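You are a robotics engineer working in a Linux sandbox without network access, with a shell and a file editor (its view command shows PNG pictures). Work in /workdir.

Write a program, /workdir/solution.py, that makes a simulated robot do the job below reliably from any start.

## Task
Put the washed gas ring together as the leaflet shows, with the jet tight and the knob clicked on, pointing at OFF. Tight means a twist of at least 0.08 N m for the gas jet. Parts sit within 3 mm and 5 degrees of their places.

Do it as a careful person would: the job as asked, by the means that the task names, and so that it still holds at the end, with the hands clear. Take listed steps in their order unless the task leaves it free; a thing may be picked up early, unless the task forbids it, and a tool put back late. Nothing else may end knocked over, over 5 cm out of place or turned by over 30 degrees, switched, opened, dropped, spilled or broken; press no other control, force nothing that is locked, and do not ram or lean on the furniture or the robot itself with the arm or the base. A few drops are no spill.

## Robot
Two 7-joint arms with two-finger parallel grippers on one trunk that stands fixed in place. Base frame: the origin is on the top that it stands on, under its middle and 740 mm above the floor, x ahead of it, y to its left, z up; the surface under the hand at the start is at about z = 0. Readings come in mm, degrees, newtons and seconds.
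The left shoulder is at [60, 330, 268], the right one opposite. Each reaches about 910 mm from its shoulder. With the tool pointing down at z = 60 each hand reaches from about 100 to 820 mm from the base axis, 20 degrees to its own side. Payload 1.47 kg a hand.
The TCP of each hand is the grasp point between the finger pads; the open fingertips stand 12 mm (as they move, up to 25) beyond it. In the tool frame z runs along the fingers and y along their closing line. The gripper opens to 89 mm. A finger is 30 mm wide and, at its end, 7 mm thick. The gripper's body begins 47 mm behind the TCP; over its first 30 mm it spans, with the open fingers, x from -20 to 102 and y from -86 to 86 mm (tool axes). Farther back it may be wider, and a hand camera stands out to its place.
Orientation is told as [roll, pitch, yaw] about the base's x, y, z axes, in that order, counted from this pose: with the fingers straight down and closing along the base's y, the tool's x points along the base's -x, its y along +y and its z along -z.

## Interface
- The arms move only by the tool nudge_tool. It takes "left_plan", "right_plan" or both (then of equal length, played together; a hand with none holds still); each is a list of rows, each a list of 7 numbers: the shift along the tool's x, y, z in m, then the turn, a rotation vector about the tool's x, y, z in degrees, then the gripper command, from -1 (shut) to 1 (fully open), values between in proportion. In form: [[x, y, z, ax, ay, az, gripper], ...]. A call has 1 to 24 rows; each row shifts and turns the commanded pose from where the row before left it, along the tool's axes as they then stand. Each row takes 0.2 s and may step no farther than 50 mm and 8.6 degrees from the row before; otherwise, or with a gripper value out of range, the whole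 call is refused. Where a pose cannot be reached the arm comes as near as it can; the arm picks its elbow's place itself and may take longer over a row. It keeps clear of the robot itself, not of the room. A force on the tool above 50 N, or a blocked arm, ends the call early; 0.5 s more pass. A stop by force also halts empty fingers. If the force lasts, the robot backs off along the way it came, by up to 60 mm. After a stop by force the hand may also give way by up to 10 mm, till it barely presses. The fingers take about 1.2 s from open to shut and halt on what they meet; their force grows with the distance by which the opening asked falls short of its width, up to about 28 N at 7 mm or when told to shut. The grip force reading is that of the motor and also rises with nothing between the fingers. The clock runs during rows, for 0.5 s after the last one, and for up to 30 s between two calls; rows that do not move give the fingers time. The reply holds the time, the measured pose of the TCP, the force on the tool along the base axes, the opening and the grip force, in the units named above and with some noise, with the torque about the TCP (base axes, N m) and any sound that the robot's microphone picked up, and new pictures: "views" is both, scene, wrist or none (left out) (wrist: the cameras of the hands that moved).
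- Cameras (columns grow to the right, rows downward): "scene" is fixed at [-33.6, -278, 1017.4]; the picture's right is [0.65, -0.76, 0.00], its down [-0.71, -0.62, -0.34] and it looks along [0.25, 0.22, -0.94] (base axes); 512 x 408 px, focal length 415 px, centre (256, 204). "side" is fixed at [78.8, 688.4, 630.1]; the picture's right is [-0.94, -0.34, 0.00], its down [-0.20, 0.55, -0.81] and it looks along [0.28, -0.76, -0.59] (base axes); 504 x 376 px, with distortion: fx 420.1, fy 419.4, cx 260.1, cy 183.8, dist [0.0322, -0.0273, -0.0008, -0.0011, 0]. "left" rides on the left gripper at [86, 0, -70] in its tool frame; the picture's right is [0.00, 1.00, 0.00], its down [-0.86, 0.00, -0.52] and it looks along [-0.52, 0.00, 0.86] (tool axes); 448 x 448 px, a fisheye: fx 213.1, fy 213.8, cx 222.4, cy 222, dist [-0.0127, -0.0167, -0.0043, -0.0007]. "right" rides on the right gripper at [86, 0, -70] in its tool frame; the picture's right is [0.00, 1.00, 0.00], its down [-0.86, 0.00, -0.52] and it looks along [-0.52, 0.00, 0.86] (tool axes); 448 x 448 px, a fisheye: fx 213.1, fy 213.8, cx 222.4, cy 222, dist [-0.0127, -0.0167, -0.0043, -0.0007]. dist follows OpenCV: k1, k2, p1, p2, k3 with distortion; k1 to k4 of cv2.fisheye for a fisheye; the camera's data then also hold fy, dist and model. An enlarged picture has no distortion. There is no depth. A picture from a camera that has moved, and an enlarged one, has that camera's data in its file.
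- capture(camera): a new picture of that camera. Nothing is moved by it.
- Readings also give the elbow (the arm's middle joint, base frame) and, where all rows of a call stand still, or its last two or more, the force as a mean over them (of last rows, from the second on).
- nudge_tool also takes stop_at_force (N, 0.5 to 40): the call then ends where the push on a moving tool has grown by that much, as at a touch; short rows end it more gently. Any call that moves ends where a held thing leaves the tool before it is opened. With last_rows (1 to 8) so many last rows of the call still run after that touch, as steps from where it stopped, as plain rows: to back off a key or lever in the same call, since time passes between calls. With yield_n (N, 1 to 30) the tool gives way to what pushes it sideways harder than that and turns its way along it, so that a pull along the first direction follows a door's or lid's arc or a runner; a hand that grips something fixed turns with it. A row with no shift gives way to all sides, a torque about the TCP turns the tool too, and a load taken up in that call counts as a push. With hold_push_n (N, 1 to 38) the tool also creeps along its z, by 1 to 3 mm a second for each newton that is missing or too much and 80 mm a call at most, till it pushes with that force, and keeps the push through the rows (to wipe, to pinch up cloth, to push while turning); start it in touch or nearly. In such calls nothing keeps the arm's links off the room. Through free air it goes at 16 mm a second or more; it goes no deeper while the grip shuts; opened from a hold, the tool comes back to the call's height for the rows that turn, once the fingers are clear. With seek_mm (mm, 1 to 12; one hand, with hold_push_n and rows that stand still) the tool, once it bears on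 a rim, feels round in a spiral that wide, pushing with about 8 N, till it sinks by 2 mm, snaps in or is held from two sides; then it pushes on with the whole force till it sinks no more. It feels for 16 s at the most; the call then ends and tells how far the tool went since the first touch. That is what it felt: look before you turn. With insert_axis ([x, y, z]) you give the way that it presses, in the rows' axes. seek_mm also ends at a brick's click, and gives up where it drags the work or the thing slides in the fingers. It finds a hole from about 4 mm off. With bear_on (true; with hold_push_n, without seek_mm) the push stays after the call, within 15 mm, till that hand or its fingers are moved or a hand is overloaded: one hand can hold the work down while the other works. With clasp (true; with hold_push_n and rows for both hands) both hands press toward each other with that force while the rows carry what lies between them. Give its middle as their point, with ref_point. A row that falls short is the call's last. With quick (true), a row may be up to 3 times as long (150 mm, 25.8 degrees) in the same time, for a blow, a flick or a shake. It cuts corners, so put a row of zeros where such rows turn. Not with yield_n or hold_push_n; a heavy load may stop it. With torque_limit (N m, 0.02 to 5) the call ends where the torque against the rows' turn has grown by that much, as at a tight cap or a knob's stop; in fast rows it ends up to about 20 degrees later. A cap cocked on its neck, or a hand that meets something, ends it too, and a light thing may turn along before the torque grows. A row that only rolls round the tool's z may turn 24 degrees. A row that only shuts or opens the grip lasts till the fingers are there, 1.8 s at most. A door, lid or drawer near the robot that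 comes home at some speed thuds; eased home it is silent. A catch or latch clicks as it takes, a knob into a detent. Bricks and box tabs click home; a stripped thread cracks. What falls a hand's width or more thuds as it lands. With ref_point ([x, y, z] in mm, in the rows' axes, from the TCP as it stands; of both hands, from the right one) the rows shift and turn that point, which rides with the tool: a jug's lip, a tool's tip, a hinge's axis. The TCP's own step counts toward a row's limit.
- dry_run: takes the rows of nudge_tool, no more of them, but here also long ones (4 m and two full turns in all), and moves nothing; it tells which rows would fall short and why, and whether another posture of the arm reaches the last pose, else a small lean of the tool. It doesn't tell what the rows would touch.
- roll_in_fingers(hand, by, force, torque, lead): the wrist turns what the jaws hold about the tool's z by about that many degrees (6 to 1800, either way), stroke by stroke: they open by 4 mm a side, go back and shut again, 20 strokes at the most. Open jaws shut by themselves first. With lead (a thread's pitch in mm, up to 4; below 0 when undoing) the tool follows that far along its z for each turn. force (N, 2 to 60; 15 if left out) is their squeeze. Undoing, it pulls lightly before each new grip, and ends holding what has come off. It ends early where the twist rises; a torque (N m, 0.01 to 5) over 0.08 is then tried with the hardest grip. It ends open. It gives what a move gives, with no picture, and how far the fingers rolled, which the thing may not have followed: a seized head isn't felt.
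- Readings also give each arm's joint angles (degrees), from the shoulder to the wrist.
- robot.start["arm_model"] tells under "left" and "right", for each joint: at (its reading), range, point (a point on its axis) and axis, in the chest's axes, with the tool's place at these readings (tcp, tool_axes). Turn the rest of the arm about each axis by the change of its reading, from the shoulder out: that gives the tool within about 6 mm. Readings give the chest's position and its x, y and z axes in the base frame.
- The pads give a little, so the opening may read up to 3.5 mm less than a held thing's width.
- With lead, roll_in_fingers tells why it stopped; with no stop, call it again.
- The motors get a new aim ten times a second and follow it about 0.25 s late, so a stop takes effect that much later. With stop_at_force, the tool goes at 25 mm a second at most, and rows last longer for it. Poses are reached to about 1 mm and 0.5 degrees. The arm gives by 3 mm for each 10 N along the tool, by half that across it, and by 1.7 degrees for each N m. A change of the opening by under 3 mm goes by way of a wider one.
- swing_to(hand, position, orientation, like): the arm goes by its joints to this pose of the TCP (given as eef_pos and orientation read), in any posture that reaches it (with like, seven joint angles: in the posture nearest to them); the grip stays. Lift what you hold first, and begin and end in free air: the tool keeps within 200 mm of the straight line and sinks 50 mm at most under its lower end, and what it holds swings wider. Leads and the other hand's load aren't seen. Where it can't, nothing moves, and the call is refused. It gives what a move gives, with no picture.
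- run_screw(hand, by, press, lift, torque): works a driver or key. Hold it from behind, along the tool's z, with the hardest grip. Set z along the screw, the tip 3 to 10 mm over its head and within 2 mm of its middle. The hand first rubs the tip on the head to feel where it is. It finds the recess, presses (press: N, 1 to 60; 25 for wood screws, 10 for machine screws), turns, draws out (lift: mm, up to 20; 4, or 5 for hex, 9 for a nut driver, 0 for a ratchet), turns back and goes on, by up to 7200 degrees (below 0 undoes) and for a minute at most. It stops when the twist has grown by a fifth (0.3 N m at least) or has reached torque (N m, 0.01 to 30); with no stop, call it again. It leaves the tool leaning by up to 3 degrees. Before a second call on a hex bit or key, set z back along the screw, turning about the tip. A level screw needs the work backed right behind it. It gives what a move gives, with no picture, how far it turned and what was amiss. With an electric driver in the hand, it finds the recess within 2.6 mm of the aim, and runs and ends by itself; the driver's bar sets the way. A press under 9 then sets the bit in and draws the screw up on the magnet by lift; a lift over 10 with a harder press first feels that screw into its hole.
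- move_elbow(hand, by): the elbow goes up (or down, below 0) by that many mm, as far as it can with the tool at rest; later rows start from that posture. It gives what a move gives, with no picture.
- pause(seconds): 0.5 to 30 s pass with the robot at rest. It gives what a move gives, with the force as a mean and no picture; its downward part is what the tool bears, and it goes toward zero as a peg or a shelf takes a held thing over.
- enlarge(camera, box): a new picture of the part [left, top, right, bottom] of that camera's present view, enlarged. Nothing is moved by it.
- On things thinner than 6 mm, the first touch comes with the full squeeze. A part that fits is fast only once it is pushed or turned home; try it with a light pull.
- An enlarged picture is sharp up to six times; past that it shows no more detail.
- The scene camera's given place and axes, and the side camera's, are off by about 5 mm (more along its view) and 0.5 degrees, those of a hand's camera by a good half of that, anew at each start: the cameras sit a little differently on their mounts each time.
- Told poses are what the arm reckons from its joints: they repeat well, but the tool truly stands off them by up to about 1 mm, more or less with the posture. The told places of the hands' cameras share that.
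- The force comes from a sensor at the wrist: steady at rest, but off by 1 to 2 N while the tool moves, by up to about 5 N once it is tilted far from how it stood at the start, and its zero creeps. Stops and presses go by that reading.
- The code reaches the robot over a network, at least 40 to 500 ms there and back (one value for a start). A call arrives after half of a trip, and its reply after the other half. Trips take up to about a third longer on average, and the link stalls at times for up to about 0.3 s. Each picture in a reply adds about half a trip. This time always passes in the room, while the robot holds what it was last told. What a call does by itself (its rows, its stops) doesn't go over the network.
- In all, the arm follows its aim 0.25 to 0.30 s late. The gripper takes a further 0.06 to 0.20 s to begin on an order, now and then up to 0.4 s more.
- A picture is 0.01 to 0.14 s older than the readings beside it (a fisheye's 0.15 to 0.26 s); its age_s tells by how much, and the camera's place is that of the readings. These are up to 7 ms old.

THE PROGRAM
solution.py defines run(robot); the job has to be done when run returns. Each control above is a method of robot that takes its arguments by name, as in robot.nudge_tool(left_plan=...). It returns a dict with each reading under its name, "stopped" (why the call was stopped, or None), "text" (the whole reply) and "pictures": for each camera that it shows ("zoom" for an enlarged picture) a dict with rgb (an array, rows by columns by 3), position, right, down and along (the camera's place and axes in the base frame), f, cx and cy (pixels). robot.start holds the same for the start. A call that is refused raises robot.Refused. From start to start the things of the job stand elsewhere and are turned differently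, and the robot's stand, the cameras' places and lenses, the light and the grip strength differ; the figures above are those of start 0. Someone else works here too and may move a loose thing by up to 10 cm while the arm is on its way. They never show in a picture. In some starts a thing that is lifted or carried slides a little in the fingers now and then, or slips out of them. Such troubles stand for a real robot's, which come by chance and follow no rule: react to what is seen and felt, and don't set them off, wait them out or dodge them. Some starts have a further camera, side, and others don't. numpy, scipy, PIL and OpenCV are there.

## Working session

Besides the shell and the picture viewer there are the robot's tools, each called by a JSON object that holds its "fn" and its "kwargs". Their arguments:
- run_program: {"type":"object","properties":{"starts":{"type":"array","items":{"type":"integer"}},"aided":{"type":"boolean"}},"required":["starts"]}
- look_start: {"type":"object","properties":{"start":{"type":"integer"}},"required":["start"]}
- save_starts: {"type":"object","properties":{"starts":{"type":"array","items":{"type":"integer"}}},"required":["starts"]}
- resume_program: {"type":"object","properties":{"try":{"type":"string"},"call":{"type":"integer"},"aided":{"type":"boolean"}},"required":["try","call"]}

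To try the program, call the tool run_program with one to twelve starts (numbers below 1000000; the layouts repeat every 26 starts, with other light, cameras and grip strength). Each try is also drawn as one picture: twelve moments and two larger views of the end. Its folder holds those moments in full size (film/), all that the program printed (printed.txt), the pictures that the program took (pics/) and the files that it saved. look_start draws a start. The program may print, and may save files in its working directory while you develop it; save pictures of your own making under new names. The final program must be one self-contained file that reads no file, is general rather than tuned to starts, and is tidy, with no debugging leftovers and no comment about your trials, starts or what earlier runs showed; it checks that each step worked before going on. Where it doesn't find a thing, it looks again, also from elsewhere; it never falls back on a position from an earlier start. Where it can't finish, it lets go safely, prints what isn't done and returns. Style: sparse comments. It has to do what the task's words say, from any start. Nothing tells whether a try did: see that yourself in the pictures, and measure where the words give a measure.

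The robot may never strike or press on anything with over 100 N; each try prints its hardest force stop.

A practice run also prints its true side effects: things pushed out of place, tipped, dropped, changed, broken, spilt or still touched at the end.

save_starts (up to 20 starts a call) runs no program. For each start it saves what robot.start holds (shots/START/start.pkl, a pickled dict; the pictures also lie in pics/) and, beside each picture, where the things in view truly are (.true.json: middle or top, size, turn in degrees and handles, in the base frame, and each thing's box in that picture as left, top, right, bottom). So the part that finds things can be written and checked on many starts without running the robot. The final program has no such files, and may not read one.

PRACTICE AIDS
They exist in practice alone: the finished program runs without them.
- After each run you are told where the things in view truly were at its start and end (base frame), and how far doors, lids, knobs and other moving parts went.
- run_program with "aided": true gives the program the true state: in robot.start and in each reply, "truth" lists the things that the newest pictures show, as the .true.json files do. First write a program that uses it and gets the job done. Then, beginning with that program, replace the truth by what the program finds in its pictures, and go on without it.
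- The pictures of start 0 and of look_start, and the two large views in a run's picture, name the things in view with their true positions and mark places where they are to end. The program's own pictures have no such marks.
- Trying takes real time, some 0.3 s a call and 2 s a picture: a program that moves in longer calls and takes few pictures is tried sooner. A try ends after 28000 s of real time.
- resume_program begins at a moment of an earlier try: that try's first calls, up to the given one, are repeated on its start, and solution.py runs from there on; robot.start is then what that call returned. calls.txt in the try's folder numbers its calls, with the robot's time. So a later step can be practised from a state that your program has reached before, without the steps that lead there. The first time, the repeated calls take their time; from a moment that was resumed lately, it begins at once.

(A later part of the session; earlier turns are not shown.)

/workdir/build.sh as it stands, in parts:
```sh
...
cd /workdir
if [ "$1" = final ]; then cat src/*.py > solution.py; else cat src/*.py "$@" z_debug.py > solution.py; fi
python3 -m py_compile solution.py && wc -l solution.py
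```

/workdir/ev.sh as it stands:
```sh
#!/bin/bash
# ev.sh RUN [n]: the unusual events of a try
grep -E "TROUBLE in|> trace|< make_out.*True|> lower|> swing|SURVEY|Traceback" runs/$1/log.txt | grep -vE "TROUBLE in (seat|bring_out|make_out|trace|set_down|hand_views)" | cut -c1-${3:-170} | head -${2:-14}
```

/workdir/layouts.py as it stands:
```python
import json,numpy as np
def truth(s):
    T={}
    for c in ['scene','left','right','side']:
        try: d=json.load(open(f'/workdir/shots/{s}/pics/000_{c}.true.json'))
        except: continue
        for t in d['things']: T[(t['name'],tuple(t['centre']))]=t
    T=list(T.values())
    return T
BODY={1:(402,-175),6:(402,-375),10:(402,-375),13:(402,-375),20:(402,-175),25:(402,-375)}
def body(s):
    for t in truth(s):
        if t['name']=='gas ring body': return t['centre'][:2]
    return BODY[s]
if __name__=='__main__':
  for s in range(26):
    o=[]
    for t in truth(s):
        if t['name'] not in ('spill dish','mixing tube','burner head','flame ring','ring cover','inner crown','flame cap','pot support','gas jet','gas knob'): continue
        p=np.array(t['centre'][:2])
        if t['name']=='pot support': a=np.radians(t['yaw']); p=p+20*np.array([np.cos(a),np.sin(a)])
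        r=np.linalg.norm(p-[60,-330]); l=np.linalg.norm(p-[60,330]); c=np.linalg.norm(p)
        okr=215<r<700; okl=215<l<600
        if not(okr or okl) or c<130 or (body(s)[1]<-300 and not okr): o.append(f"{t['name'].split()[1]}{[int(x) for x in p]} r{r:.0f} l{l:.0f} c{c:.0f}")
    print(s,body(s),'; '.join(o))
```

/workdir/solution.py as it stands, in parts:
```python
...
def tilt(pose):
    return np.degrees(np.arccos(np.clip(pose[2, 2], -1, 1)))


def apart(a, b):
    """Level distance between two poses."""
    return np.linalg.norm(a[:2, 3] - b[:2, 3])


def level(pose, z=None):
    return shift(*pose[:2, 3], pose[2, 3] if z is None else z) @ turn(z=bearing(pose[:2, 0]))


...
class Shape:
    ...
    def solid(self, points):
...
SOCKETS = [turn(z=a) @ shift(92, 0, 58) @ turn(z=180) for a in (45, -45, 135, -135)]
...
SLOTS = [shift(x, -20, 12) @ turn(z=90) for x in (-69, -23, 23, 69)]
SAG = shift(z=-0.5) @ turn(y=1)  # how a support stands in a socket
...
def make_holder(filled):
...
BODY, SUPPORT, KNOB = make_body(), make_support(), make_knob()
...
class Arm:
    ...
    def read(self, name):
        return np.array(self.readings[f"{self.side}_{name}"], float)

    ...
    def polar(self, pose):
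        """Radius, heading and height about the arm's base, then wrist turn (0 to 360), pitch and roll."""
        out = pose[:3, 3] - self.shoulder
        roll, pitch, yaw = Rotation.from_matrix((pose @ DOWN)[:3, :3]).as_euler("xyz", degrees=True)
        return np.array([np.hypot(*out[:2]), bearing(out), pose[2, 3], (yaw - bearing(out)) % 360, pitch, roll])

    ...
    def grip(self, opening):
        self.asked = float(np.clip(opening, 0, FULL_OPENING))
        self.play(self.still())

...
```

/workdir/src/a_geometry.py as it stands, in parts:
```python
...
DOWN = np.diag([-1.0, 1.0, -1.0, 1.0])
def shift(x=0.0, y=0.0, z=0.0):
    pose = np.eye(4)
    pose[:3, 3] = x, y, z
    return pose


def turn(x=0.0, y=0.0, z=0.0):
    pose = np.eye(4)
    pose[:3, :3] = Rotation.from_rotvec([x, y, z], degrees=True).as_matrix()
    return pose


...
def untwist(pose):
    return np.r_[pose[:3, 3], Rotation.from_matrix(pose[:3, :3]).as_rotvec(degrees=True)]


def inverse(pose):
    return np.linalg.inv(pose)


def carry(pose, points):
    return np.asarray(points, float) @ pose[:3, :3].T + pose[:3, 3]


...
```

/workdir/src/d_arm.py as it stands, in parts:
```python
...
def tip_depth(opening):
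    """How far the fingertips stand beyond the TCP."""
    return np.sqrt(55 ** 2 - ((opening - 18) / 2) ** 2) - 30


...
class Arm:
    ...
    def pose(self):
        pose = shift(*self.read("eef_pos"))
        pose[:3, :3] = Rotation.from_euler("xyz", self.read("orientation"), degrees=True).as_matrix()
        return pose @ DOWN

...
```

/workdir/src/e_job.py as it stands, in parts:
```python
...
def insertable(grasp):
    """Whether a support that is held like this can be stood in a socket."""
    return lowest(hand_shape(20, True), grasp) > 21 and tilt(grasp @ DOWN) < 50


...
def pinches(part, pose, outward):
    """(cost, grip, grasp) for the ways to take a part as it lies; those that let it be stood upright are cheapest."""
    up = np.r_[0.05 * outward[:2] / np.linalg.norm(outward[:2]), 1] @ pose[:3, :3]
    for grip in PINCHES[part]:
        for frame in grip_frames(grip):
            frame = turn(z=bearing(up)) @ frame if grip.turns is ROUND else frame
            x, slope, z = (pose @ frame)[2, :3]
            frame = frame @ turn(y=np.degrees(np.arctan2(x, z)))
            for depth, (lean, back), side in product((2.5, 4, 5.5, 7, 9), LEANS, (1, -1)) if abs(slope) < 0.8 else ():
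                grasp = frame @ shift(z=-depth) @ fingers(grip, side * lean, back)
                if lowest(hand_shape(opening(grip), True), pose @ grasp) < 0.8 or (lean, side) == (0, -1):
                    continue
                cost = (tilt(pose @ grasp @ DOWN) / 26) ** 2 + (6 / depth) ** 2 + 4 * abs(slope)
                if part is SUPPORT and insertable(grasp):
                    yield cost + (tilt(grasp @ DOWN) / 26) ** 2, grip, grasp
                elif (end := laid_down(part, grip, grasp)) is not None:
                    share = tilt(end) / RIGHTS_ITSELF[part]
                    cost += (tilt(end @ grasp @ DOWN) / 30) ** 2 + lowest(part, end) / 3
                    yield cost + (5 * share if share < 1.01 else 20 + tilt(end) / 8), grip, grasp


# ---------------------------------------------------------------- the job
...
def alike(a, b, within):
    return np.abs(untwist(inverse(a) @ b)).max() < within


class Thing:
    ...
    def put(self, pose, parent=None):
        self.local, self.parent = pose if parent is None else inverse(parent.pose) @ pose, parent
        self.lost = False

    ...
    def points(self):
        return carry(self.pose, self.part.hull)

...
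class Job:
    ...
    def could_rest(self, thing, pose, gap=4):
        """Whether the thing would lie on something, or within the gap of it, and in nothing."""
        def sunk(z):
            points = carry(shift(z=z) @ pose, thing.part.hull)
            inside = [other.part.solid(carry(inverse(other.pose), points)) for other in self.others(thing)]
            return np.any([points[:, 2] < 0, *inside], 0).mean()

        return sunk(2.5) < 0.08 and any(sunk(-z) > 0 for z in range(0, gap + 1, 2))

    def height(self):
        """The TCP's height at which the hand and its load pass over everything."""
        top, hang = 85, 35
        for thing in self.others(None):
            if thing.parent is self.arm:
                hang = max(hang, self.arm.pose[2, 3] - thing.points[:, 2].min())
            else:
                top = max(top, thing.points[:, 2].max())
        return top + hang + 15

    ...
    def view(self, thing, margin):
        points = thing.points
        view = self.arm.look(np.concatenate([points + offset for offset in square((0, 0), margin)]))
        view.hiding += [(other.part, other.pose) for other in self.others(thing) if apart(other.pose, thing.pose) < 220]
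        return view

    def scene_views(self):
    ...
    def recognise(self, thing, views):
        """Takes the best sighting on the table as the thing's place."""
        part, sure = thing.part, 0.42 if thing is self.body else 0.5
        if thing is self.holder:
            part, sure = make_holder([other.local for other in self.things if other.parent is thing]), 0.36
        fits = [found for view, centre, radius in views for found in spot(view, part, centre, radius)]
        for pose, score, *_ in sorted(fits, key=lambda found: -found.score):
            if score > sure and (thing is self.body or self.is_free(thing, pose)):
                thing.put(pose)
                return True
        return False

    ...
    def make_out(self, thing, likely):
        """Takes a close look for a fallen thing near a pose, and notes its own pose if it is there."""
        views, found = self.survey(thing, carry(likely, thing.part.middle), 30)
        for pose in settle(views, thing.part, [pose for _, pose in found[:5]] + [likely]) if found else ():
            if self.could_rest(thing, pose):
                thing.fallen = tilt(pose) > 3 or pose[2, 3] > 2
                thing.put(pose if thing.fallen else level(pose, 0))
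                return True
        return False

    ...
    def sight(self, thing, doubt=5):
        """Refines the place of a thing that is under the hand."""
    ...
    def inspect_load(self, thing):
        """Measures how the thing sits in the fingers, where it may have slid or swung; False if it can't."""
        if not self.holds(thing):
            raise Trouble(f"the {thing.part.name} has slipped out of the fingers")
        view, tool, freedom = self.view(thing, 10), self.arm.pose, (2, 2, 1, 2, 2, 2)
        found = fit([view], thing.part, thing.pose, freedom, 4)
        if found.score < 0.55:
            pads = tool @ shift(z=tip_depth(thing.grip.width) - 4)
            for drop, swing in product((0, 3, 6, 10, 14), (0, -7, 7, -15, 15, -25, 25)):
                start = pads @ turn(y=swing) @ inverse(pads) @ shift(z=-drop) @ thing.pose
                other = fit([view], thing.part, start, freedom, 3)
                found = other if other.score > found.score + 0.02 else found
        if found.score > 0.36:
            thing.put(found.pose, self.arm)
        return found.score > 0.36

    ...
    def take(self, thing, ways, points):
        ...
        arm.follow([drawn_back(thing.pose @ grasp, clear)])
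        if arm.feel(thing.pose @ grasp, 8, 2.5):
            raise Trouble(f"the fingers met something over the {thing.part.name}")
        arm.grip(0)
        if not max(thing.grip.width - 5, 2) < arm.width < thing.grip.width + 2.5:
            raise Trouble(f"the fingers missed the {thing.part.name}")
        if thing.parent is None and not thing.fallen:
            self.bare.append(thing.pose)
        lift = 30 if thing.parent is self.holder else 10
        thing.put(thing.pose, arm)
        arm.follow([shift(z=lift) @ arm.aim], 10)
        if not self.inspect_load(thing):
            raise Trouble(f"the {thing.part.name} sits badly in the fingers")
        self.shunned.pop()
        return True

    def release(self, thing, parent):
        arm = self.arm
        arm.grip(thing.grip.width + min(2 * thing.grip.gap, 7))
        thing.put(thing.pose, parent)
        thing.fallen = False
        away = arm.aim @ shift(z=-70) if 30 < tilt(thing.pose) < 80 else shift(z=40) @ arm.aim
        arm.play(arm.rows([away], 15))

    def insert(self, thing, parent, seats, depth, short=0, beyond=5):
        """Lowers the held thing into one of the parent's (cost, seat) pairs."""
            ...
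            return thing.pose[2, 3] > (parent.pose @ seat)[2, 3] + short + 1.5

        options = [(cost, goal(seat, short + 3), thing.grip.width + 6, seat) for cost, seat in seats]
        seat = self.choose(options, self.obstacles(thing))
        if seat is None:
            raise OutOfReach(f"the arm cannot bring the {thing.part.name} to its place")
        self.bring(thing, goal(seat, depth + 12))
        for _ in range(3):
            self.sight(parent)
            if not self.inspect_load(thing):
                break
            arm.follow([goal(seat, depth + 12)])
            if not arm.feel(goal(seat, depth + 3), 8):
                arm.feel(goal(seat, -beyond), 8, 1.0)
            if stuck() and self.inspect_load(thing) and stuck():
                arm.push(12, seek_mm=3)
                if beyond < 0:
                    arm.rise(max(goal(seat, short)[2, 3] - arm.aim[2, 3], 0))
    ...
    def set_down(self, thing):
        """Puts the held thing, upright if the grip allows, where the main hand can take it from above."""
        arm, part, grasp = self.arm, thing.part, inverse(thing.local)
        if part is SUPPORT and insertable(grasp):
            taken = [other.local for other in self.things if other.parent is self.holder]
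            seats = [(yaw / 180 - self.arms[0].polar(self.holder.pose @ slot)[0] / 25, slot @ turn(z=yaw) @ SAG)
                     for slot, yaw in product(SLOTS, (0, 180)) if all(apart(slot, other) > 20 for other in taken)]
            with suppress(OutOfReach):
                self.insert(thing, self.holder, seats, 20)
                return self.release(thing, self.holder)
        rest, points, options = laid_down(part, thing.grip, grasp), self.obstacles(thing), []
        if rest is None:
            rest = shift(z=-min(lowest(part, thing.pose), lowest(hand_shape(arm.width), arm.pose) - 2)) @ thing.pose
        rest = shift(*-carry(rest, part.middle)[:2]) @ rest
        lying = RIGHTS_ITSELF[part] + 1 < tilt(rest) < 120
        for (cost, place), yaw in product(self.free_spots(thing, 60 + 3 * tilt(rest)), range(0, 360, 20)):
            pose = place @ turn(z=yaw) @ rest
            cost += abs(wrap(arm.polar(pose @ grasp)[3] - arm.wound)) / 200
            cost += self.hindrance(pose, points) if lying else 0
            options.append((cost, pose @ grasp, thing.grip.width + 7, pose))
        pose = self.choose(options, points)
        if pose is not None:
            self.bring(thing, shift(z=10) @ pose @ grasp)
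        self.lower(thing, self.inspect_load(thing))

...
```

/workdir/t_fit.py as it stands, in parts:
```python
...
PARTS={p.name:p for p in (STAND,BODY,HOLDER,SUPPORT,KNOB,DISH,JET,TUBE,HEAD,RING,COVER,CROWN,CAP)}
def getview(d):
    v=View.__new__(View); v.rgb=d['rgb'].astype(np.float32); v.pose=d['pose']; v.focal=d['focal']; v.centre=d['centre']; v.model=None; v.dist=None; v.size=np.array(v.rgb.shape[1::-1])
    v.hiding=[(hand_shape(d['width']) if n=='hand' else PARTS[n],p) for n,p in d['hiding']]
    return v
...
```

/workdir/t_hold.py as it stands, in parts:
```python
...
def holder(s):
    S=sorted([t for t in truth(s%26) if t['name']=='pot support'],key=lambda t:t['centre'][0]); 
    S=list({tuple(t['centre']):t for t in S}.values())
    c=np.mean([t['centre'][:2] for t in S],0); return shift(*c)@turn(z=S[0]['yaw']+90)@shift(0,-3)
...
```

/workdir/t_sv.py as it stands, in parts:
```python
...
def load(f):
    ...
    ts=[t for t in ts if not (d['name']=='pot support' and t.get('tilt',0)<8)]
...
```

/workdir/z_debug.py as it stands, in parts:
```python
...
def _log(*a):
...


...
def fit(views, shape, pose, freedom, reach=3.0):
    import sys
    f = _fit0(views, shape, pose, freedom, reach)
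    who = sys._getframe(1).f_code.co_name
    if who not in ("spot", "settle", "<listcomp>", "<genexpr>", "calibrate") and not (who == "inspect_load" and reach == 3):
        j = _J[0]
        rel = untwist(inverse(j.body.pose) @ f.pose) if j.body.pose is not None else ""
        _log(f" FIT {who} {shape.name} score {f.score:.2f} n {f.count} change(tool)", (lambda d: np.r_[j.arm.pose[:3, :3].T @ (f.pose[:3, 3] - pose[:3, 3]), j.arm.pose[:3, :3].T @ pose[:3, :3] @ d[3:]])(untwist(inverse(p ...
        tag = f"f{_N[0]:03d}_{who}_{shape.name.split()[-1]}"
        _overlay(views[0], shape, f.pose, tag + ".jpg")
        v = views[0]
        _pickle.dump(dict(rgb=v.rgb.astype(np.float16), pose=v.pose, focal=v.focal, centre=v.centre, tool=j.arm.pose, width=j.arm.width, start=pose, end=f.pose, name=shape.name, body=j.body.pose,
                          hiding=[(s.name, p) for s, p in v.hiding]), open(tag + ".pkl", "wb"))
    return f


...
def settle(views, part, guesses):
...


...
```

View /workdir/m.png

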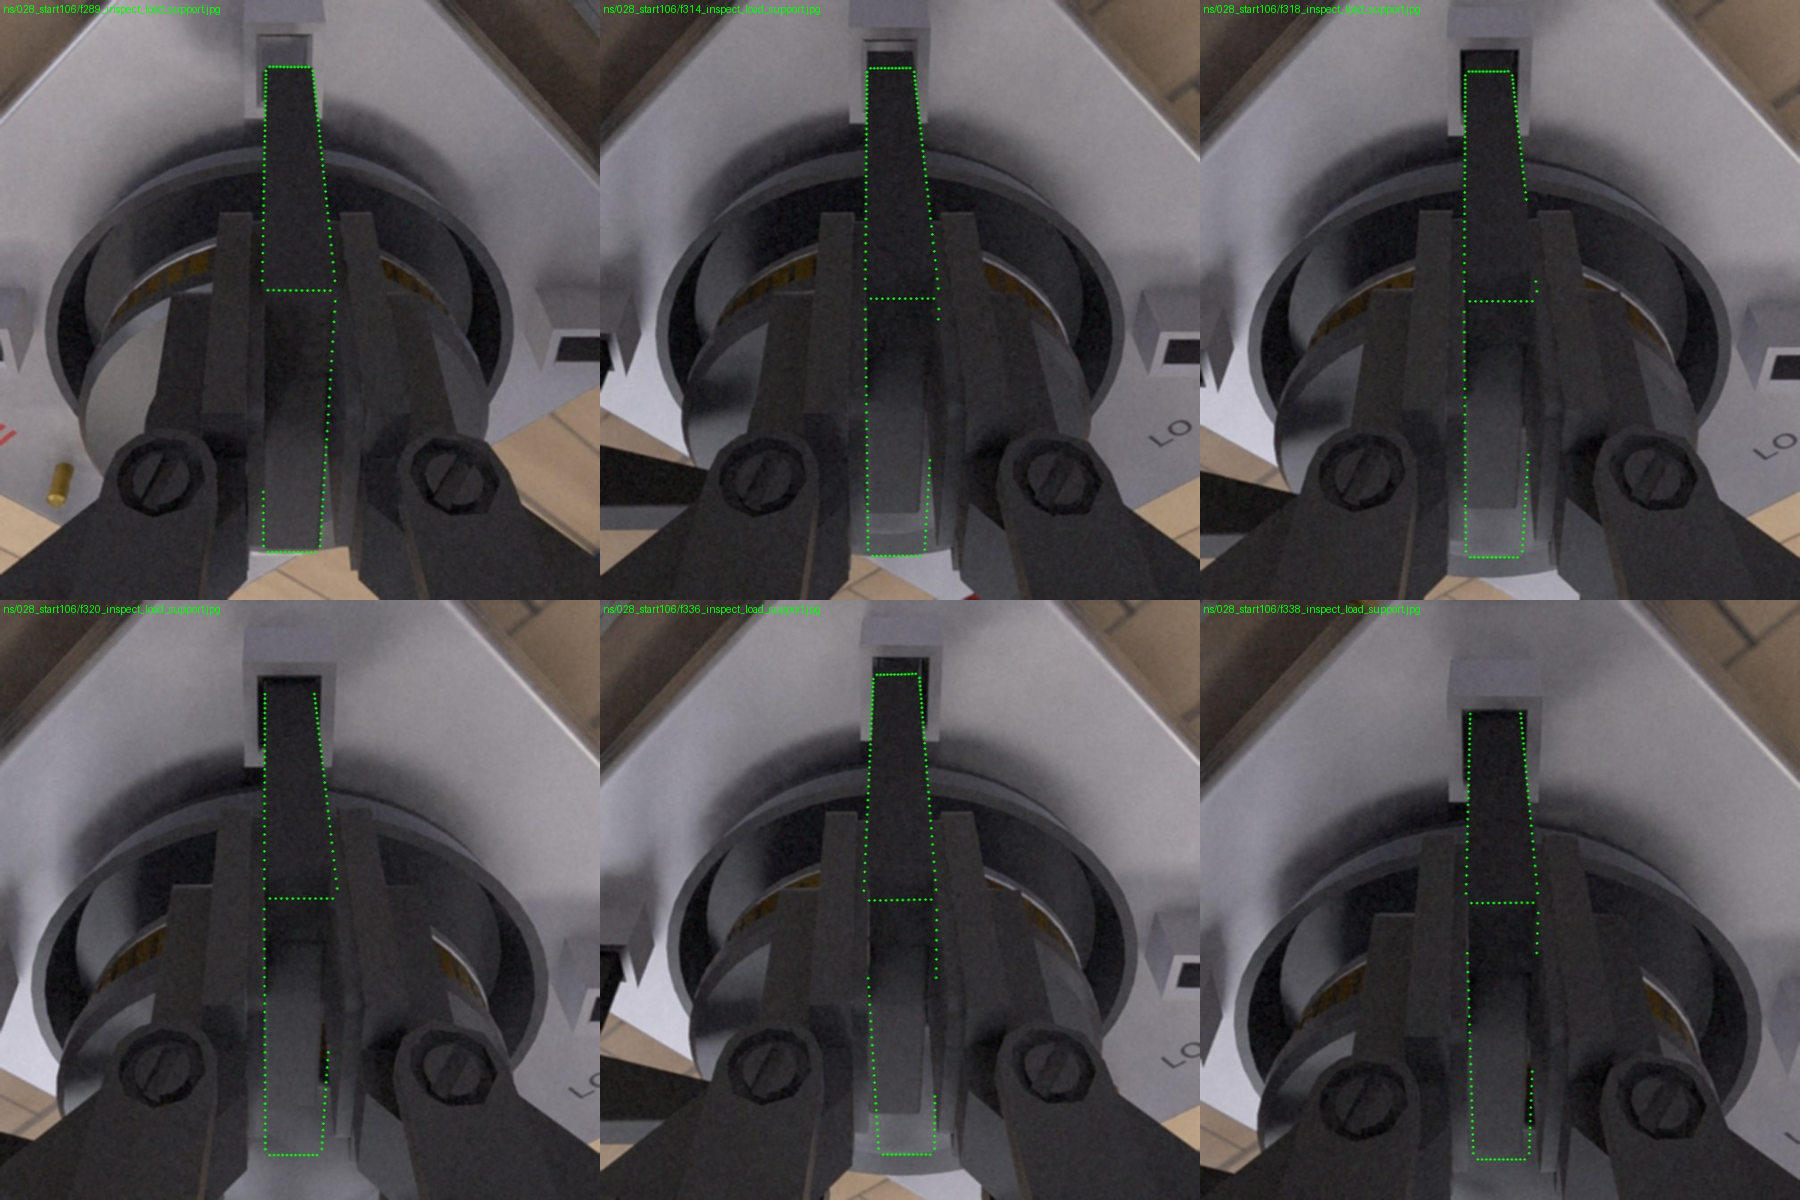

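```bash
cd /workdir && cat t_fit.py | head -40; cat t_hold.py | head -30
```

```text
import dev,glob,pickle,numpy as np,collections,sys
G=dev.load(); globals().update({k:v for k,v in G.items() if k[:2]!='__'})
PARTS={p.name:p for p in (STAND,BODY,HOLDER,SUPPORT,KNOB,DISH,JET,TUBE,HEAD,RING,COVER,CROWN,CAP)}
def getview(d):
    v=View.__new__(View); v.rgb=d['rgb'].astype(np.float32); v.pose=d['pose']; v.focal=d['focal']; v.centre=d['centre']; v.model=None; v.dist=None; v.size=np.array(v.rgb.shape[1::-1])
    v.hiding=[(hand_shape(d['width']) if n=='hand' else PARTS[n],p) for n,p in d['hiding']]
    return v
if __name__=='__main__':
  R=collections.defaultdict(list)
  for f in sorted(glob.glob('runs/025_start[56][8162]/f*.pkl')+glob.glob('runs/025_start73/f*.pkl')):
    d=pickle.load(open(f,'rb')); v=getview(d); who=f.split('/')[-1][5:-4]
    fr={'si':FLAT,'in':(2,2,1,2,2,2),'is':(1,1,2,2,2,3)}[who[:2]]
    row=[]
    for tol in (0,0.2,0.3):
        G['TOL']=tol; r=fit([v],PARTS[d['name']],d['start'],fr,5 if who[:2]=='si' else 4); row+=[r.score,np.linalg.norm(r.pose[:3,3]-d['end'][:3,3])]
    w=fit([v],PARTS[d['name']],shift(14,9)@d['start'],fr,4); row.append(w.score)
    R[who].append(row)
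  for k,v in sorted(R.items()):
    v=np.array(v); print(f"{k:22s} n{len(v):3d}"," | ".join(f"min {v[:,i].min():.2f} med {np.median(v[:,i]):.2f} d {v[:,i+1].max():.1f}" for i in (0,2,4)),f"wrong max {v[:,6].max():.2f}")
import dev,pickle,numpy as np,time,sys,re,json,glob,cv2
G=dev.load('abcd'); globals().update({k:v for k,v in G.items() if not k.startswith('__')})
from layouts import truth
np.set_printoptions(suppress=True,precision=2,linewidth=200)
HOLDER=make_holder(SLOTS)
def pic(f):
    d=json.load(open(f[:-4]+'.json')); d['rgb']=cv2.imread(f)[:,:,::-1]; return d
def holder(s):
    S=sorted([t for t in truth(s%26) if t['name']=='pot support'],key=lambda t:t['centre'][0]); 
    S=list({tuple(t['centre']):t for t in S}.values())
    c=np.mean([t['centre'][:2] for t in S],0); return shift(*c)@turn(z=S[0]['yaw']+90)@shift(0,-3)
ims=[]
for run,s in [('016',42),('010',0),('010',3),('010',6),('010',12),('010',19),('010',25)]:
    H=holder(s); n=0
    for f in sorted(glob.glob(f'runs/{run}_start{s}/pics/*zoom.png')):
        v=View(pic(f))
        if not v.framed(v.project(carry(H,grid([-80,-30,12],[80,30,12],200)))).all() or v.scale(H[:3,3])<0.5: continue
        c=find(v,HOLDER,H[:2,3],60)
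        fs=[fit([v],HOLDER,p,(3,3,.1,.1,.1,3),4) for sc,p in c]
        print(s,f[-12:],[(round(float(sc),2),round(float(g.score),2),untwist(inverse(H)@g.pose)[[0,1,5]].round().tolist()) for (sc,p),g in zip(c,fs)])
        if n<(3 if s==42 else 1) and fs:
            im=dev.overlay(G,v,HOLDER,fs[0].pose,1); u=v.project(H[:3,3]).astype(int); im=cv2.getRectSubPix(im,(300,300),(float(u[0]),float(u[1])))
            ims.append(cv2.resize(im,None,fx=1.5,fy=1.5)); n+=1
dev.sheet(ims,cols=4)
```

```bash
cd /workdir && cat > t_load.py <<'E'
from t_fit import *
import time
np.set_printoptions(suppress=True,precision=1,linewidth=200)
W={'spill dish':6,'gas jet':17.6,'mixing tube':28,'burner head':40,'flame ring':16,'ring cover':22.6,'inner crown':50,'flame cap':54,'pot support':10,'gas knob':11.6}
R=collections.defaultdict(list)
t0=time.time()
for f in sorted(glob.glob(sys.argv[1])):
    d=pickle.load(open(f,'rb')); v=getview(d); part=PARTS[d['name']]; tool=d['tool']; pose=d['start']
    fr=(2,2,1,2,2,2); base=fit([v],part,pose,fr,4); best=base
    pads=tool@shift(z=tip_depth(W[d['name']])-4)
    for drop,swing in product((0,3,6,10,14),(0,-7,7,-15,15,-25,25)):
        o=fit([v],part,pads@turn(y=swing)@inverse(pads)@shift(z=-drop)@pose,fr,3)
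        if o.score>best.score: best=o
    dz=best.pose[:3,3]-base.pose[:3,3]; ang=np.linalg.norm(untwist(inverse(base.pose)@best.pose)[3:])
    R[d['name']].append(base.score)
    if best.score>base.score+0.02 and (np.linalg.norm(dz)>1.2 or ang>2.5): print(f[5:-4],round(base.score,2),round(best.score,2),tool[:3,:3].T@dz,round(ang),flush=True)
for k,v in R.items(): print(k,len(v),np.percentile(v,[0,10,50,90])*100)
print(time.time()-t0)
E
(python3 t_load.py 'runs/028_start1[01][0-4]/f*inspect*.pkl' > a.txt &  python3 t_load.py 'runs/028_start1[01][5-9]/f*inspect*.pkl' > b.txt; wait); cat a.txt b.txt
```

```text
028_start111/f070_inspect_load_jet 0.9 0.95 [ 1.2  0.  -0.7] 1
028_start111/f284_inspect_load_support 0.44 0.6 [-17.2   0.6  -1.8] 16
028_start113/f283_inspect_load_support 0.59 0.78 [0.2 0.1 3.9] 1
028_start113/f287_inspect_load_support 0.65 0.69 [-1.8 -0.1  3.3] 1
028_start113/f289_inspect_load_support 0.72 0.76 [-1.7  0.   1.1] 1
spill dish 8 [57.9 58.8 65.4 69. ]
gas jet 10 [88.6 89.7 90.9 94. ]
mixing tube 12 [82.1 82.1 85.7 88.5]
burner head 8 [58.5 61.4 69.  74.7]
flame ring 8 [71.9 72.3 77.9 82.2]
ring cover 8 [67.1 67.2 69.2 72.4]
inner crown 14 [72.2 75.1 83.7 88.3]
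flame cap 12 [67.3 71.4 76.3 78.6]
pot support 31 [44.4 61.1 75.8 84.5]
gas knob 9 [86.7 86.8 89.6 91.4]
266.0246772766113
028_start106/f314_inspect_load_support 0.59 0.76 [ 5.3 -0.3  2.7] 7
028_start106/f318_inspect_load_support 0.55 0.72 [1.9 0.  7.9] 1
028_start106/f320_inspect_load_support 0.56 0.68 [ 2.  -0.2  7.7] 1
028_start106/f323_inspect_load_support 0.58 0.74 [ 6.2 -0.5  2.7] 7
028_start106/f327_inspect_load_support 0.56 0.7 [-0.7 -0.1  9.5] 1
028_start106/f329_inspect_load_support 0.56 0.64 [ 0.7 -0.   6.4] 1
028_start106/f332_inspect_load_support 0.57 0.69 [ 2.1 -0.3  5.9] 6
028_start106/f336_inspect_load_support 0.52 0.63 [ 1.  -0.2  6.9] 1
028_start106/f338_inspect_load_support 0.56 0.62 [-0.8 -0.   2.6] 1
028_start106/f346_inspect_load_support 0.66 0.78 [-2.8  0.1  2.7] 1
028_start106/f350_inspect_load_support 0.72 0.76 [-1.5  0.1  1. ] 0
028_start117/f039_inspect_load_dish 0.59 0.72 [-0.1  0.6  1.6] 1
028_start117/f044_inspect_load_dish 0.56 0.66 [0.1 0.2 1.3] 1
028_start119/f053_inspect_load_dish 0.52 0.55 [0.  0.4 1.5] 1
spill dish 12 [52.2 56.  68.6 73.5]
gas jet 14 [83.7 88.6 91.2 94.8]
mixing tube 14 [78.  80.6 83.8 88.3]
burner head 12 [57.6 58.2 65.2 70.6]
flame ring 12 [72.  73.6 77.1 80.9]
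ring cover 12 [65.3 66.8 69.2 70.6]
inner crown 22 [74.1 75.6 81.6 84.9]
flame cap 17 [66.7 67.2 77.1 80.2]
pot support 60 [51.5 56.1 73.7 83.6]
gas knob 8 [85.6 85.9 87.4 90.6]
380.2675759792328
```

```bash
cd /workdir && cat > t_load2.py <<'E'
from t_fit import *
np.set_printoptions(suppress=True,precision=1,linewidth=200)
for f in ['106/f314','106/f318','106/f323','106/f332','106/f346','113/f283','113/f287']:
    f=glob.glob(f'runs/028_start{f}*.pkl')[0]
    d=pickle.load(open(f,'rb')); v=getview(d); part=PARTS[d['name']]; tool=d['tool']; pose=d['start']
    fr=(2,2,1,2,2,2); base=fit([v],part,pose,fr,4); best=base
    pads=tool@shift(z=tip_depth(10)-4)
    print(f,round(base.score,2),'start in tool',untwist(inverse(tool@DOWN)@pose))
    rs=[]
    for drop,swing in product((0,2,4,6,8,10,14),(0,-4,4,-7,7,-15,15)):
        o=fit([v],part,pads@turn(y=swing)@inverse(pads)@shift(z=-drop)@pose,fr,3); rs.append((o.score,drop,swing,o.pose))
    for s,dr,sw,p in sorted(rs,key=lambda r:-r[0])[:5]+sorted([r for r in rs if r[2]==0],key=lambda r:-r[0])[:1]:
        q=inverse(pose)@p
        print('   ',round(s,3),dr,sw,'foot',q[:3,3],'top',carry(q,(8,0,60))-(8,0,60),'rot',untwist(q)[3:])
E
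python3 t_load2.py
```

```text
runs/028_start106/f314_inspect_load_support.pkl 0.59 start in tool [ -7.3   0.3 -75.2   0.3   0.2   0.3]
    0.738 4 7 foot [-5.5 -0.5 -2.3] top [ 1.2  0.1 -3.6] rot [-0.7  6.5 -0.3]
    0.734 6 4 foot [-3.9 -0.4 -5.5] top [ 0.3  0.1 -6.2] rot [-0.5  4.1 -0.1]
    0.726 0 7 foot [-5.1 -0.3  1.4] top [ 1.3 -0.2  0.2] rot [-0.3  6.2 -0.8]
    0.719 8 0 foot [-2.5 -0.2 -8. ] top [-1.4  0.  -8.2] rot [-0.2  1.1  0.1]
    0.717 2 7 foot [-6.8 -0.6 -1.2] top [ 0.7  0.1 -2.7] rot [-0.8  7.3 -0.3]
    0.719 8 0 foot [-2.5 -0.2 -8. ] top [-1.4  0.  -8.2] rot [-0.2  1.1  0.1]
runs/028_start106/f318_inspect_load_support.pkl 0.55 start in tool [ -7.7   0.1 -74.4   0.    0.4   0.4]
    0.731 8 4 foot [-1.7 -0.  -6.2] top [ 1.6  0.  -6.8] rot [-0.1  3.1 -0.4]
    0.728 6 4 foot [-2.8 -0.1 -5.4] top [ 0.8 -0.  -6. ] rot [-0.1  3.5 -0.3]
    0.72 6 0 foot [-1.3  0.1 -7.1] top [-0.9 -0.1 -7.1] rot [ 0.2  0.3 -0.1]
    0.713 8 0 foot [-0.1  0.1 -7.9] top [-0.2 -0.1 -7.9] rot [ 0.1 -0.1 -0.2]
    0.693 0 15 foot [-9.7 -0.3  3.4] top [ 4.3  0.  -0.2] rot [-0.4 13.6 -0.4]
    0.72 6 0 foot [-1.3  0.1 -7.1] top [-0.9 -0.1 -7.1] rot [ 0.2  0.3 -0.1]
runs/028_start106/f323_inspect_load_support.pkl 0.58 start in tool [ -7.3   0.1 -73.1  -0.1   0.    0.2]
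    0.74 4 7 foot [-7.3 -0.3 -3. ] top [ 0.2 -0.1 -4.4] rot [-0.2  7.2 -0.1]
    0.74 8 7 foot [-6.6 -0.2 -6.4] top [ 0.4 -0.1 -7.8] rot [-0.1  6.7  0. ]
    0.719 6 7 foot [-6.3 -0.2 -5.2] top [ 0.6 -0.1 -6.5] rot [-0.1  6.7 -0. ]
    0.718 6 4 foot [-5.6 -0.2 -6.4] top [-0.8 -0.1 -7.2] rot [-0.1  4.6  0. ]
    0.714 8 4 foot [-5.7 -0.1 -7.8] top [-1.2 -0.1 -8.6] rot [-0.   4.3  0.1]
    0.711 8 0 foot [-1.   0.4 -8.8] top [-0.5 -0.1 -8.9] rot [0.5 0.5 0.1]
runs/028_start106/f332_inspect_load_support.pkl 0.57 start in tool [ -7.7   1.1 -73.    1.   -0.    1.4]
    0.72 8 4 foot [-2.4 -0.4 -7. ] top [ 1.4 -0.3 -7.6] rot [-0.2  3.6 -1.1]
    0.694 6 4 foot [-3.7 -0.3 -5.7] top [ 0.7 -0.4 -6.5] rot [-0.2  4.3 -1. ]
    0.693 6 7 foot [-4.3 -0.3 -4.9] top [ 2.1 -0.4 -6.1] rot [-0.2  6.1 -1. ]
    0.674 8 -4 foot [ 2.6 -0.3 -9. ] top [-1.1 -0.1 -8.6] rot [-0.3 -3.6 -0.2]
    0.672 4 7 foot [-4.6 -0.4 -2.3] top [ 1.8 -0.4 -3.5] rot [-0.3  6.2 -1.3]
    0.665 8 0 foot [-1.4 -0.4 -8.5] top [-1.2 -0.3 -8.5] rot [-0.2  0.2 -1.1]
runs/028_start106/f346_inspect_load_support.pkl 0.66 start in tool [ -7.9   0.6 -78.    0.5   0.6   1.2]
    0.786 4 0 foot [ 2.  -0.3 -3.2] top [ 0.9 -0.3 -3. ] rot [-0.1 -1.1 -1. ]
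    0.769 4 -4 foot [ 2.7 -0.3 -4. ] top [-1.1 -0.3 -3.6] rot [-0.1 -3.7 -1. ]
    0.733 2 0 foot [ 1.2 -0.3 -1.6] top [ 1.1 -0.3 -1.6] rot [-0.1 -0.1 -1.1]
    0.723 2 4 foot [-1.3 -0.2 -0.3] top [ 1.4 -0.3 -0.8] rot [-0.   2.6 -1. ]
    0.722 6 -4 foot [ 3.7 -0.3 -6.1] top [-0.8 -0.3 -5.7] rot [-0.1 -4.3 -0.9]
    0.786 4 0 foot [ 2.  -0.3 -3.2] top [ 0.9 -0.3 -3. ] rot [-0.1 -1.1 -1. ]
runs/028_start113/f283_inspect_load_support.pkl 0.59 start in tool [ -6.9  -0.1 -75.5  -0.2  -0.2  -0.1]
    0.766 2 0 foot [-0.2  0.1 -2.7] top [ 0.2 -0.1 -2.7] rot [0.2 0.4 0.1]
    0.758 4 0 foot [-0.1  0.1 -2.8] top [ 0.3 -0.1 -2.9] rot [0.2 0.4 0.1]
    0.705 4 -4 foot [ 0.7  0.1 -3.9] top [-2.3 -0.  -3.5] rot [ 0.1 -2.8  0. ]
    0.702 2 4 foot [-0.9  0.1 -1.7] top [ 2.1 -0.1 -2.1] rot [0.2 2.9 0.2]
    0.66 4 4 foot [-3.9 -0.  -3. ] top [-0.3 -0.  -3.6] rot [ 0.   3.5 -0.1]
    0.766 2 0 foot [-0.2  0.1 -2.7] top [ 0.2 -0.1 -2.7] rot [0.2 0.4 0.1]
runs/028_start113/f287_inspect_load_support.pkl 0.65 start in tool [ -6.9  -0.1 -74.4  -0.1  -0.9  -0.7]
    0.768 4 0 foot [-0.7  0.1 -3.6] top [ 0.6  0.1 -3.8] rot [0.  1.2 0.6]
    0.735 2 4 foot [-3.3  0.1 -1.4] top [ 0.4  0.1 -2. ] rot [0.1 3.5 0.6]
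    0.692 0 4 foot [-4.4  0.2 -0.6] top [-0.3  0.1 -1.2] rot [0.2 3.9 0.6]
    0.687 6 0 foot [ 0.6  0.  -4.4] top [ 1.4  0.1 -4.6] rot [-0.1  0.8  0.6]
    0.687 4 -4 foot [ 1.6  0.1 -5.6] top [-1.7  0.1 -5.2] rot [ 0.  -3.1  0.6]
    0.768 4 0 foot [-0.7  0.1 -3.6] top [ 0.6  0.1 -3.8] rot [0.  1.2 0.6]
```

```bash
cd /workdir && cp -r src src_old4 && python3 - <<'E'
p='src/e_job.py'; s=open(p).read()
def rep(a,b):
    global s
    assert s.count(a)==1,(s.count(a),a)
    s=s.replace(a,b)
rep('''            inside = [other.part.solid(carry(inverse(other.pose), points)) for other in self.others(thing)]
            return np.any([points[:, 2] < 0, *inside], 0).mean()

        return sunk(2.5)''','''            inside = [other.part.solid(carry(inverse(other.pose), points)) for other in others]
            return np.any([points[:, 2] < 0, *inside], 0).mean()

        others = [other for other in self.others(thing) if other.parent is not thing]
        return sunk(2.5)''')
rep('''    def height(self):
''','''    def berths(self, thing, parent):
        """The empty seats in the holder or the body that the thing could stand in, if it is a support."""
        seats = SOCKETS if parent is self.body else [slot @ turn(z=yaw) for slot, yaw in product(SLOTS, (0, 180))]
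        taken = [other.local for other in self.others(thing) if other.parent is parent and other.part is SUPPORT]
        return [seat @ SAG for seat in seats if thing.part is SUPPORT and all(apart(seat, pose) > 20 for pose in taken)]

    def height(self):
''')
rep('''        part, sure = thing.part, 0.42 if thing is self.body else 0.5
        if thing is self.holder:
            part, sure = make_holder([other.local for other in self.things if other.parent is thing]), 0.36
''','''        part, sure = thing.part, 0.43 if thing in (self.body, self.holder) else 0.5
        if thing is self.holder:
            part = make_holder([other.local for other in self.things if other.parent is thing])
''')
rep('''        for pose in settle(views, thing.part, [pose for _, pose in found[:5]] + [likely]) if found else ():
            if self.could_rest(thing, pose):
''','''        berths = [(parent, parent.pose @ seat) for parent in (self.holder, self.body)
                  for seat in self.berths(thing, parent) if apart(parent.pose @ seat, likely) < 80]
        for pose in settle(views, thing.part, [pose for _, pose in found[:5] + berths] + [likely]) if found else ():
            for parent, berth in berths:
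                if alike(pose, berth, 10):
                    thing.put(berth, parent)
                    return True
            if self.could_rest(thing, pose):
''')
rep('''                thing.fallen = tilt(pose) > 3 or pose[2, 3] > 2
                thing.put(pose if thing.fallen else level(pose, 0))
''','''                thing.fallen = tilt(pose) > 3 or pose[2, 3] > 2
                thing.put(pose if thing.fallen else level(pose, 0))
''')
rep('''                    thing.put(berth, parent)
                    return True
''','''                    thing.put(berth, parent)
                    thing.fallen = False
                    return True
''')
rep('''        view, tool, freedom = self.view(thing, 10), self.arm.pose, (2, 2, 1, 2, 2, 2)
        found = fit([view], thing.part, thing.pose, freedom, 4)
        if found.score < 0.55:
            pads = tool @ shift(z=tip_depth(thing.grip.width) - 4)
            for drop, swing in product((0, 3, 6, 10, 14), (0, -7, 7, -15, 15, -25, 25)):
                start = pads @ turn(y=swing) @ inverse(pads) @ shift(z=-drop) @ thing.pose
                other = fit([view], thing.part, start, freedom, 3)
                found = other if other.score > found.score + 0.02 else found
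        if found.score > 0.36:
''','''        view, pads = self.view(thing, 10), self.arm.pose @ shift(z=tip_depth(thing.grip.width) - 4)
        best, found = -np.inf, None
        for swing, drop in product((0, -7, 7, -15, 15, -25, 25), (0, 2, 4, 6, 8, 11, 14)):
            if swing and found.score > 0.62:
                break
            start = pads @ turn(y=swing) @ inverse(pads) @ shift(z=-drop) @ thing.pose
            other = fit([view], thing.part, start, (2, 2, 1, 2, 2, 2), 4)
            rating = other.score - 0.02 * (drop > 0) - 0.007 * tilt(inverse(thing.pose) @ other.pose)
            if rating > best:
                best, found = rating, other
        if found.score > 0.36:
''')
rep("lift = 30 if thing.parent is self.holder else 10","lift = 30 if thing.parent else 10")
rep('''            self.sight(parent)
''','''            self.sight(parent, 5 if parent is self.body else 20)
''')
rep('''        if part is SUPPORT and insertable(grasp):
            taken = [other.local for other in self.things if other.parent is self.holder]
            seats = [(yaw / 180 - self.arms[0].polar(self.holder.pose @ slot)[0] / 25, slot @ turn(z=yaw) @ SAG)
                     for slot, yaw in product(SLOTS, (0, 180)) if all(apart(slot, other) > 20 for other in taken)]
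            with suppress(OutOfReach):
                self.insert(thing, self.holder, seats, 20)
                return self.release(thing, self.holder)
''','''        holder = self.holder
        if part is SUPPORT and insertable(grasp) and (not holder.lost or self.recognise(holder, self.scene_views())):
            seats = [(-seat[1, 0] / 2 - self.arms[0].polar(holder.pose @ seat)[0] / 25, seat)
                     for seat in self.berths(thing, holder)]
            with suppress(OutOfReach):
                self.insert(thing, holder, seats, 20)
                return self.release(thing, holder)
''')
rep("arm, part, grasp = self.arm, thing.part, inverse(thing.local)\n        holder = self.holder\n","arm, holder, part, grasp = self.arm, self.holder, thing.part, inverse(thing.local)\n")
open(p,'w').write(s)
p='z_debug.py'; s=open(p).read()
rep('''not (who == "inspect_load" and reach == 3):''','''not (who == "inspect_load" and (sys._getframe(1).f_locals["drop"] or sys._getframe(1).f_locals["swing"])):''')
s+='''

_inspect0 = Job.inspect_load


def _inspect(self, thing):
    before = thing.pose
    r = _inspect0(self, thing)
    d = inverse(before) @ thing.pose
    if np.linalg.norm(d[:3, 3]) > 1.5 or tilt(d) > 2 or not r:
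        _log("   SLID", thing.part.name, thing.pose[:3, 3] - before[:3, 3], round(tilt(d)), r)
    return r


Job.inspect_load = _inspect
'''
open(p,'w').write(s)
E
./build.sh && python3 -c "
exec(open('solution.py').read())" && ls runs/028_start106/state* runs/028_start111/state* && cat build.sh x.py; grep -n "^29[678]\b" runs/028_start106/calls.txt | cut -c1-150
```

```text
1858 solution.py
runs/028_start106/state00_29.pkl
runs/028_start106/state01_53.pkl
runs/028_start106/state02_78.pkl
runs/028_start106/state03_102.pkl
runs/028_start106/state04_126.pkl
runs/028_start106/state05_161.pkl
runs/028_start106/state06_184.pkl
runs/028_start106/state07_207.pkl
runs/028_start106/state08_268.pkl
runs/028_start106/state09_297.pkl
runs/028_start111/state00_29.pkl
runs/028_start111/state01_53.pkl
runs/028_start111/state02_78.pkl
runs/028_start111/state03_102.pkl
runs/028_start111/state04_126.pkl
runs/028_start111/state05_149.pkl
runs/028_start111/state06_172.pkl
runs/028_start111/state07_229.pkl
runs/028_start111/state08_255.pkl
#!/bin/bash
# build.sh [extra files]: debug build;  build.sh final: clean build
cd /workdir
if [ "$1" = final ]; then cat src/*.py > solution.py; else cat src/*.py "$@" z_debug.py > solution.py; fi
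python3 -m py_compile solution.py && wc -l solution.py
DROPS=dict(dish=.3,jet=.5,tube=.5,head=.4,ring=.5,cover=.5,crown=.5,cap=.5,support=.4,knob=.5)
296:296 612.0 s nudge_tool
297:297 612.3 s enlarge
298:298 613.7 s move_elbow
```

```bash
cd /workdir && echo 'RESUME="/workdir/runs/028_start106/state09_297.pkl"' > r.py && ./build.sh r.py
```

```text
1859 solution.py
```

{"fn": "resume_program", "kwargs": {"try": "028_start106", "call": 297}}

```text
start 106: the program ran to its end; ended at 835 s after 122 calls; force stops 0; side effects: none; picture: runs/029_start106/film.png
truly, at the start (base frame, mm): spill dish middle [445.0, 131.0, 10.0], turned -85.0 degrees; mixing tube middle [213.0, -132.0, 15.0], turned -84.0 degrees; burner head middle [451.0, -268.0, 12.0], turned -70.0 degrees; flame ring middle [283.0, 155.0, 6.0], turned -91.0 degrees; ring cover middle [254.0, -276.0, 7.0], turned -103.0 degrees; inner crown middle [175.0, 144.0, 8.0], turned 38.0 degrees; flame cap middle [83.0, -66.0, 8.0], turned 99.0 degrees; pot support middle [292.0, -394.0, 47.0], turned -88.0 degrees; pot support middle [338.0, -393.0, 47.0], turned -88.0 degrees; pot support middle [384.0, -392.0, 47.0], turned -88.0 degrees; pot support middle [430.0, -390.0, 47.0], turned -88.0 degrees; gas jet middle [157.0, 7.0, 10.0], turned -40.0 degrees; gas knob middle [191.0, 67.0, 13.0], turned -97.0 degrees; gas ring body middle [402.0, -75.0, 38.0], turned -90.0 degrees; foil-wrapped potato middle [343.0, 354.0, 24.0], turned 12.0 degrees; leaflet middle [634.0, -75.0, 133.0], turned -90.0 degrees
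truly, at the end (base frame, mm): spill dish middle [411.0, -75.0, 68.0], turned -83.0 degrees; mixing tube middle [412.0, -75.0, 79.0], turned -100.0 degrees; burner head middle [412.0, -75.0, 86.0], turned -40.0 degrees; flame ring middle [412.0, -75.0, 93.0], turned -108.0 degrees; ring cover middle [413.0, -75.0, 101.0], turned -88.0 degrees; inner crown middle [412.0, -75.0, 100.0], turned -7.0 degrees; flame cap middle [412.0, -75.0, 110.0], turned 61.0 degrees; pot support middle [364.0, -123.0, 92.0], turned -135.0 degrees; pot support middle [364.0, -27.0, 92.0], turned 135.0 degrees; pot support middle [460.0, -122.0, 92.0], turned -45.0 degrees; pot support middle [460.0, -27.0, 92.0], turned 45.0 degrees; gas jet middle [412.0, -75.0, 74.0], turned -84.0 degrees; gas knob middle [300.0, -75.0, 73.0], turned -90.0 degrees; blue roasting pan middle [380.0, 665.0, 26.0], turned -90.0 degrees; mill spindle middle [188.0, -697.0, 88.0], turned -90.0 degrees; foil-wrapped potato middle [343.0, 440.0, 24.0], turned 6.0 degrees
```

```bash
cd /workdir; sed -i 's/Traceback"/Traceback|SLID"/' ev.sh; ./ev.sh 029_start106 20 200; ./build.sh
```

```text
[314  635.7]    SLID pot support [ 2.67 -2.15 -4.38] 1 True
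[332  667.9] ! TROUBLE in take the right arm was stopped (stopped in row 5 (right hand): the held thing left the tool; the commanded pose is now the measured one)
[335  672.2] > trace pot support[ 337.84 -416.     41.99   -0.8     0.78   91.55]
[344  684.8] SURVEY pot support [ 337.2  -392.41   76.59] 30 3 43s best [(4.4, [334.0, -394.0, 48.0]), (3.9, [337.0, -385.0, 43.0])] truth []
[344  684.8] < make_out pot support[ 337.91 -416.46   11.5    -0.8     0.78   91.61] = True
[356  731.1]    SLID pot support [-0.21 -4.05  0.61] 1 True
1858 solution.py
```

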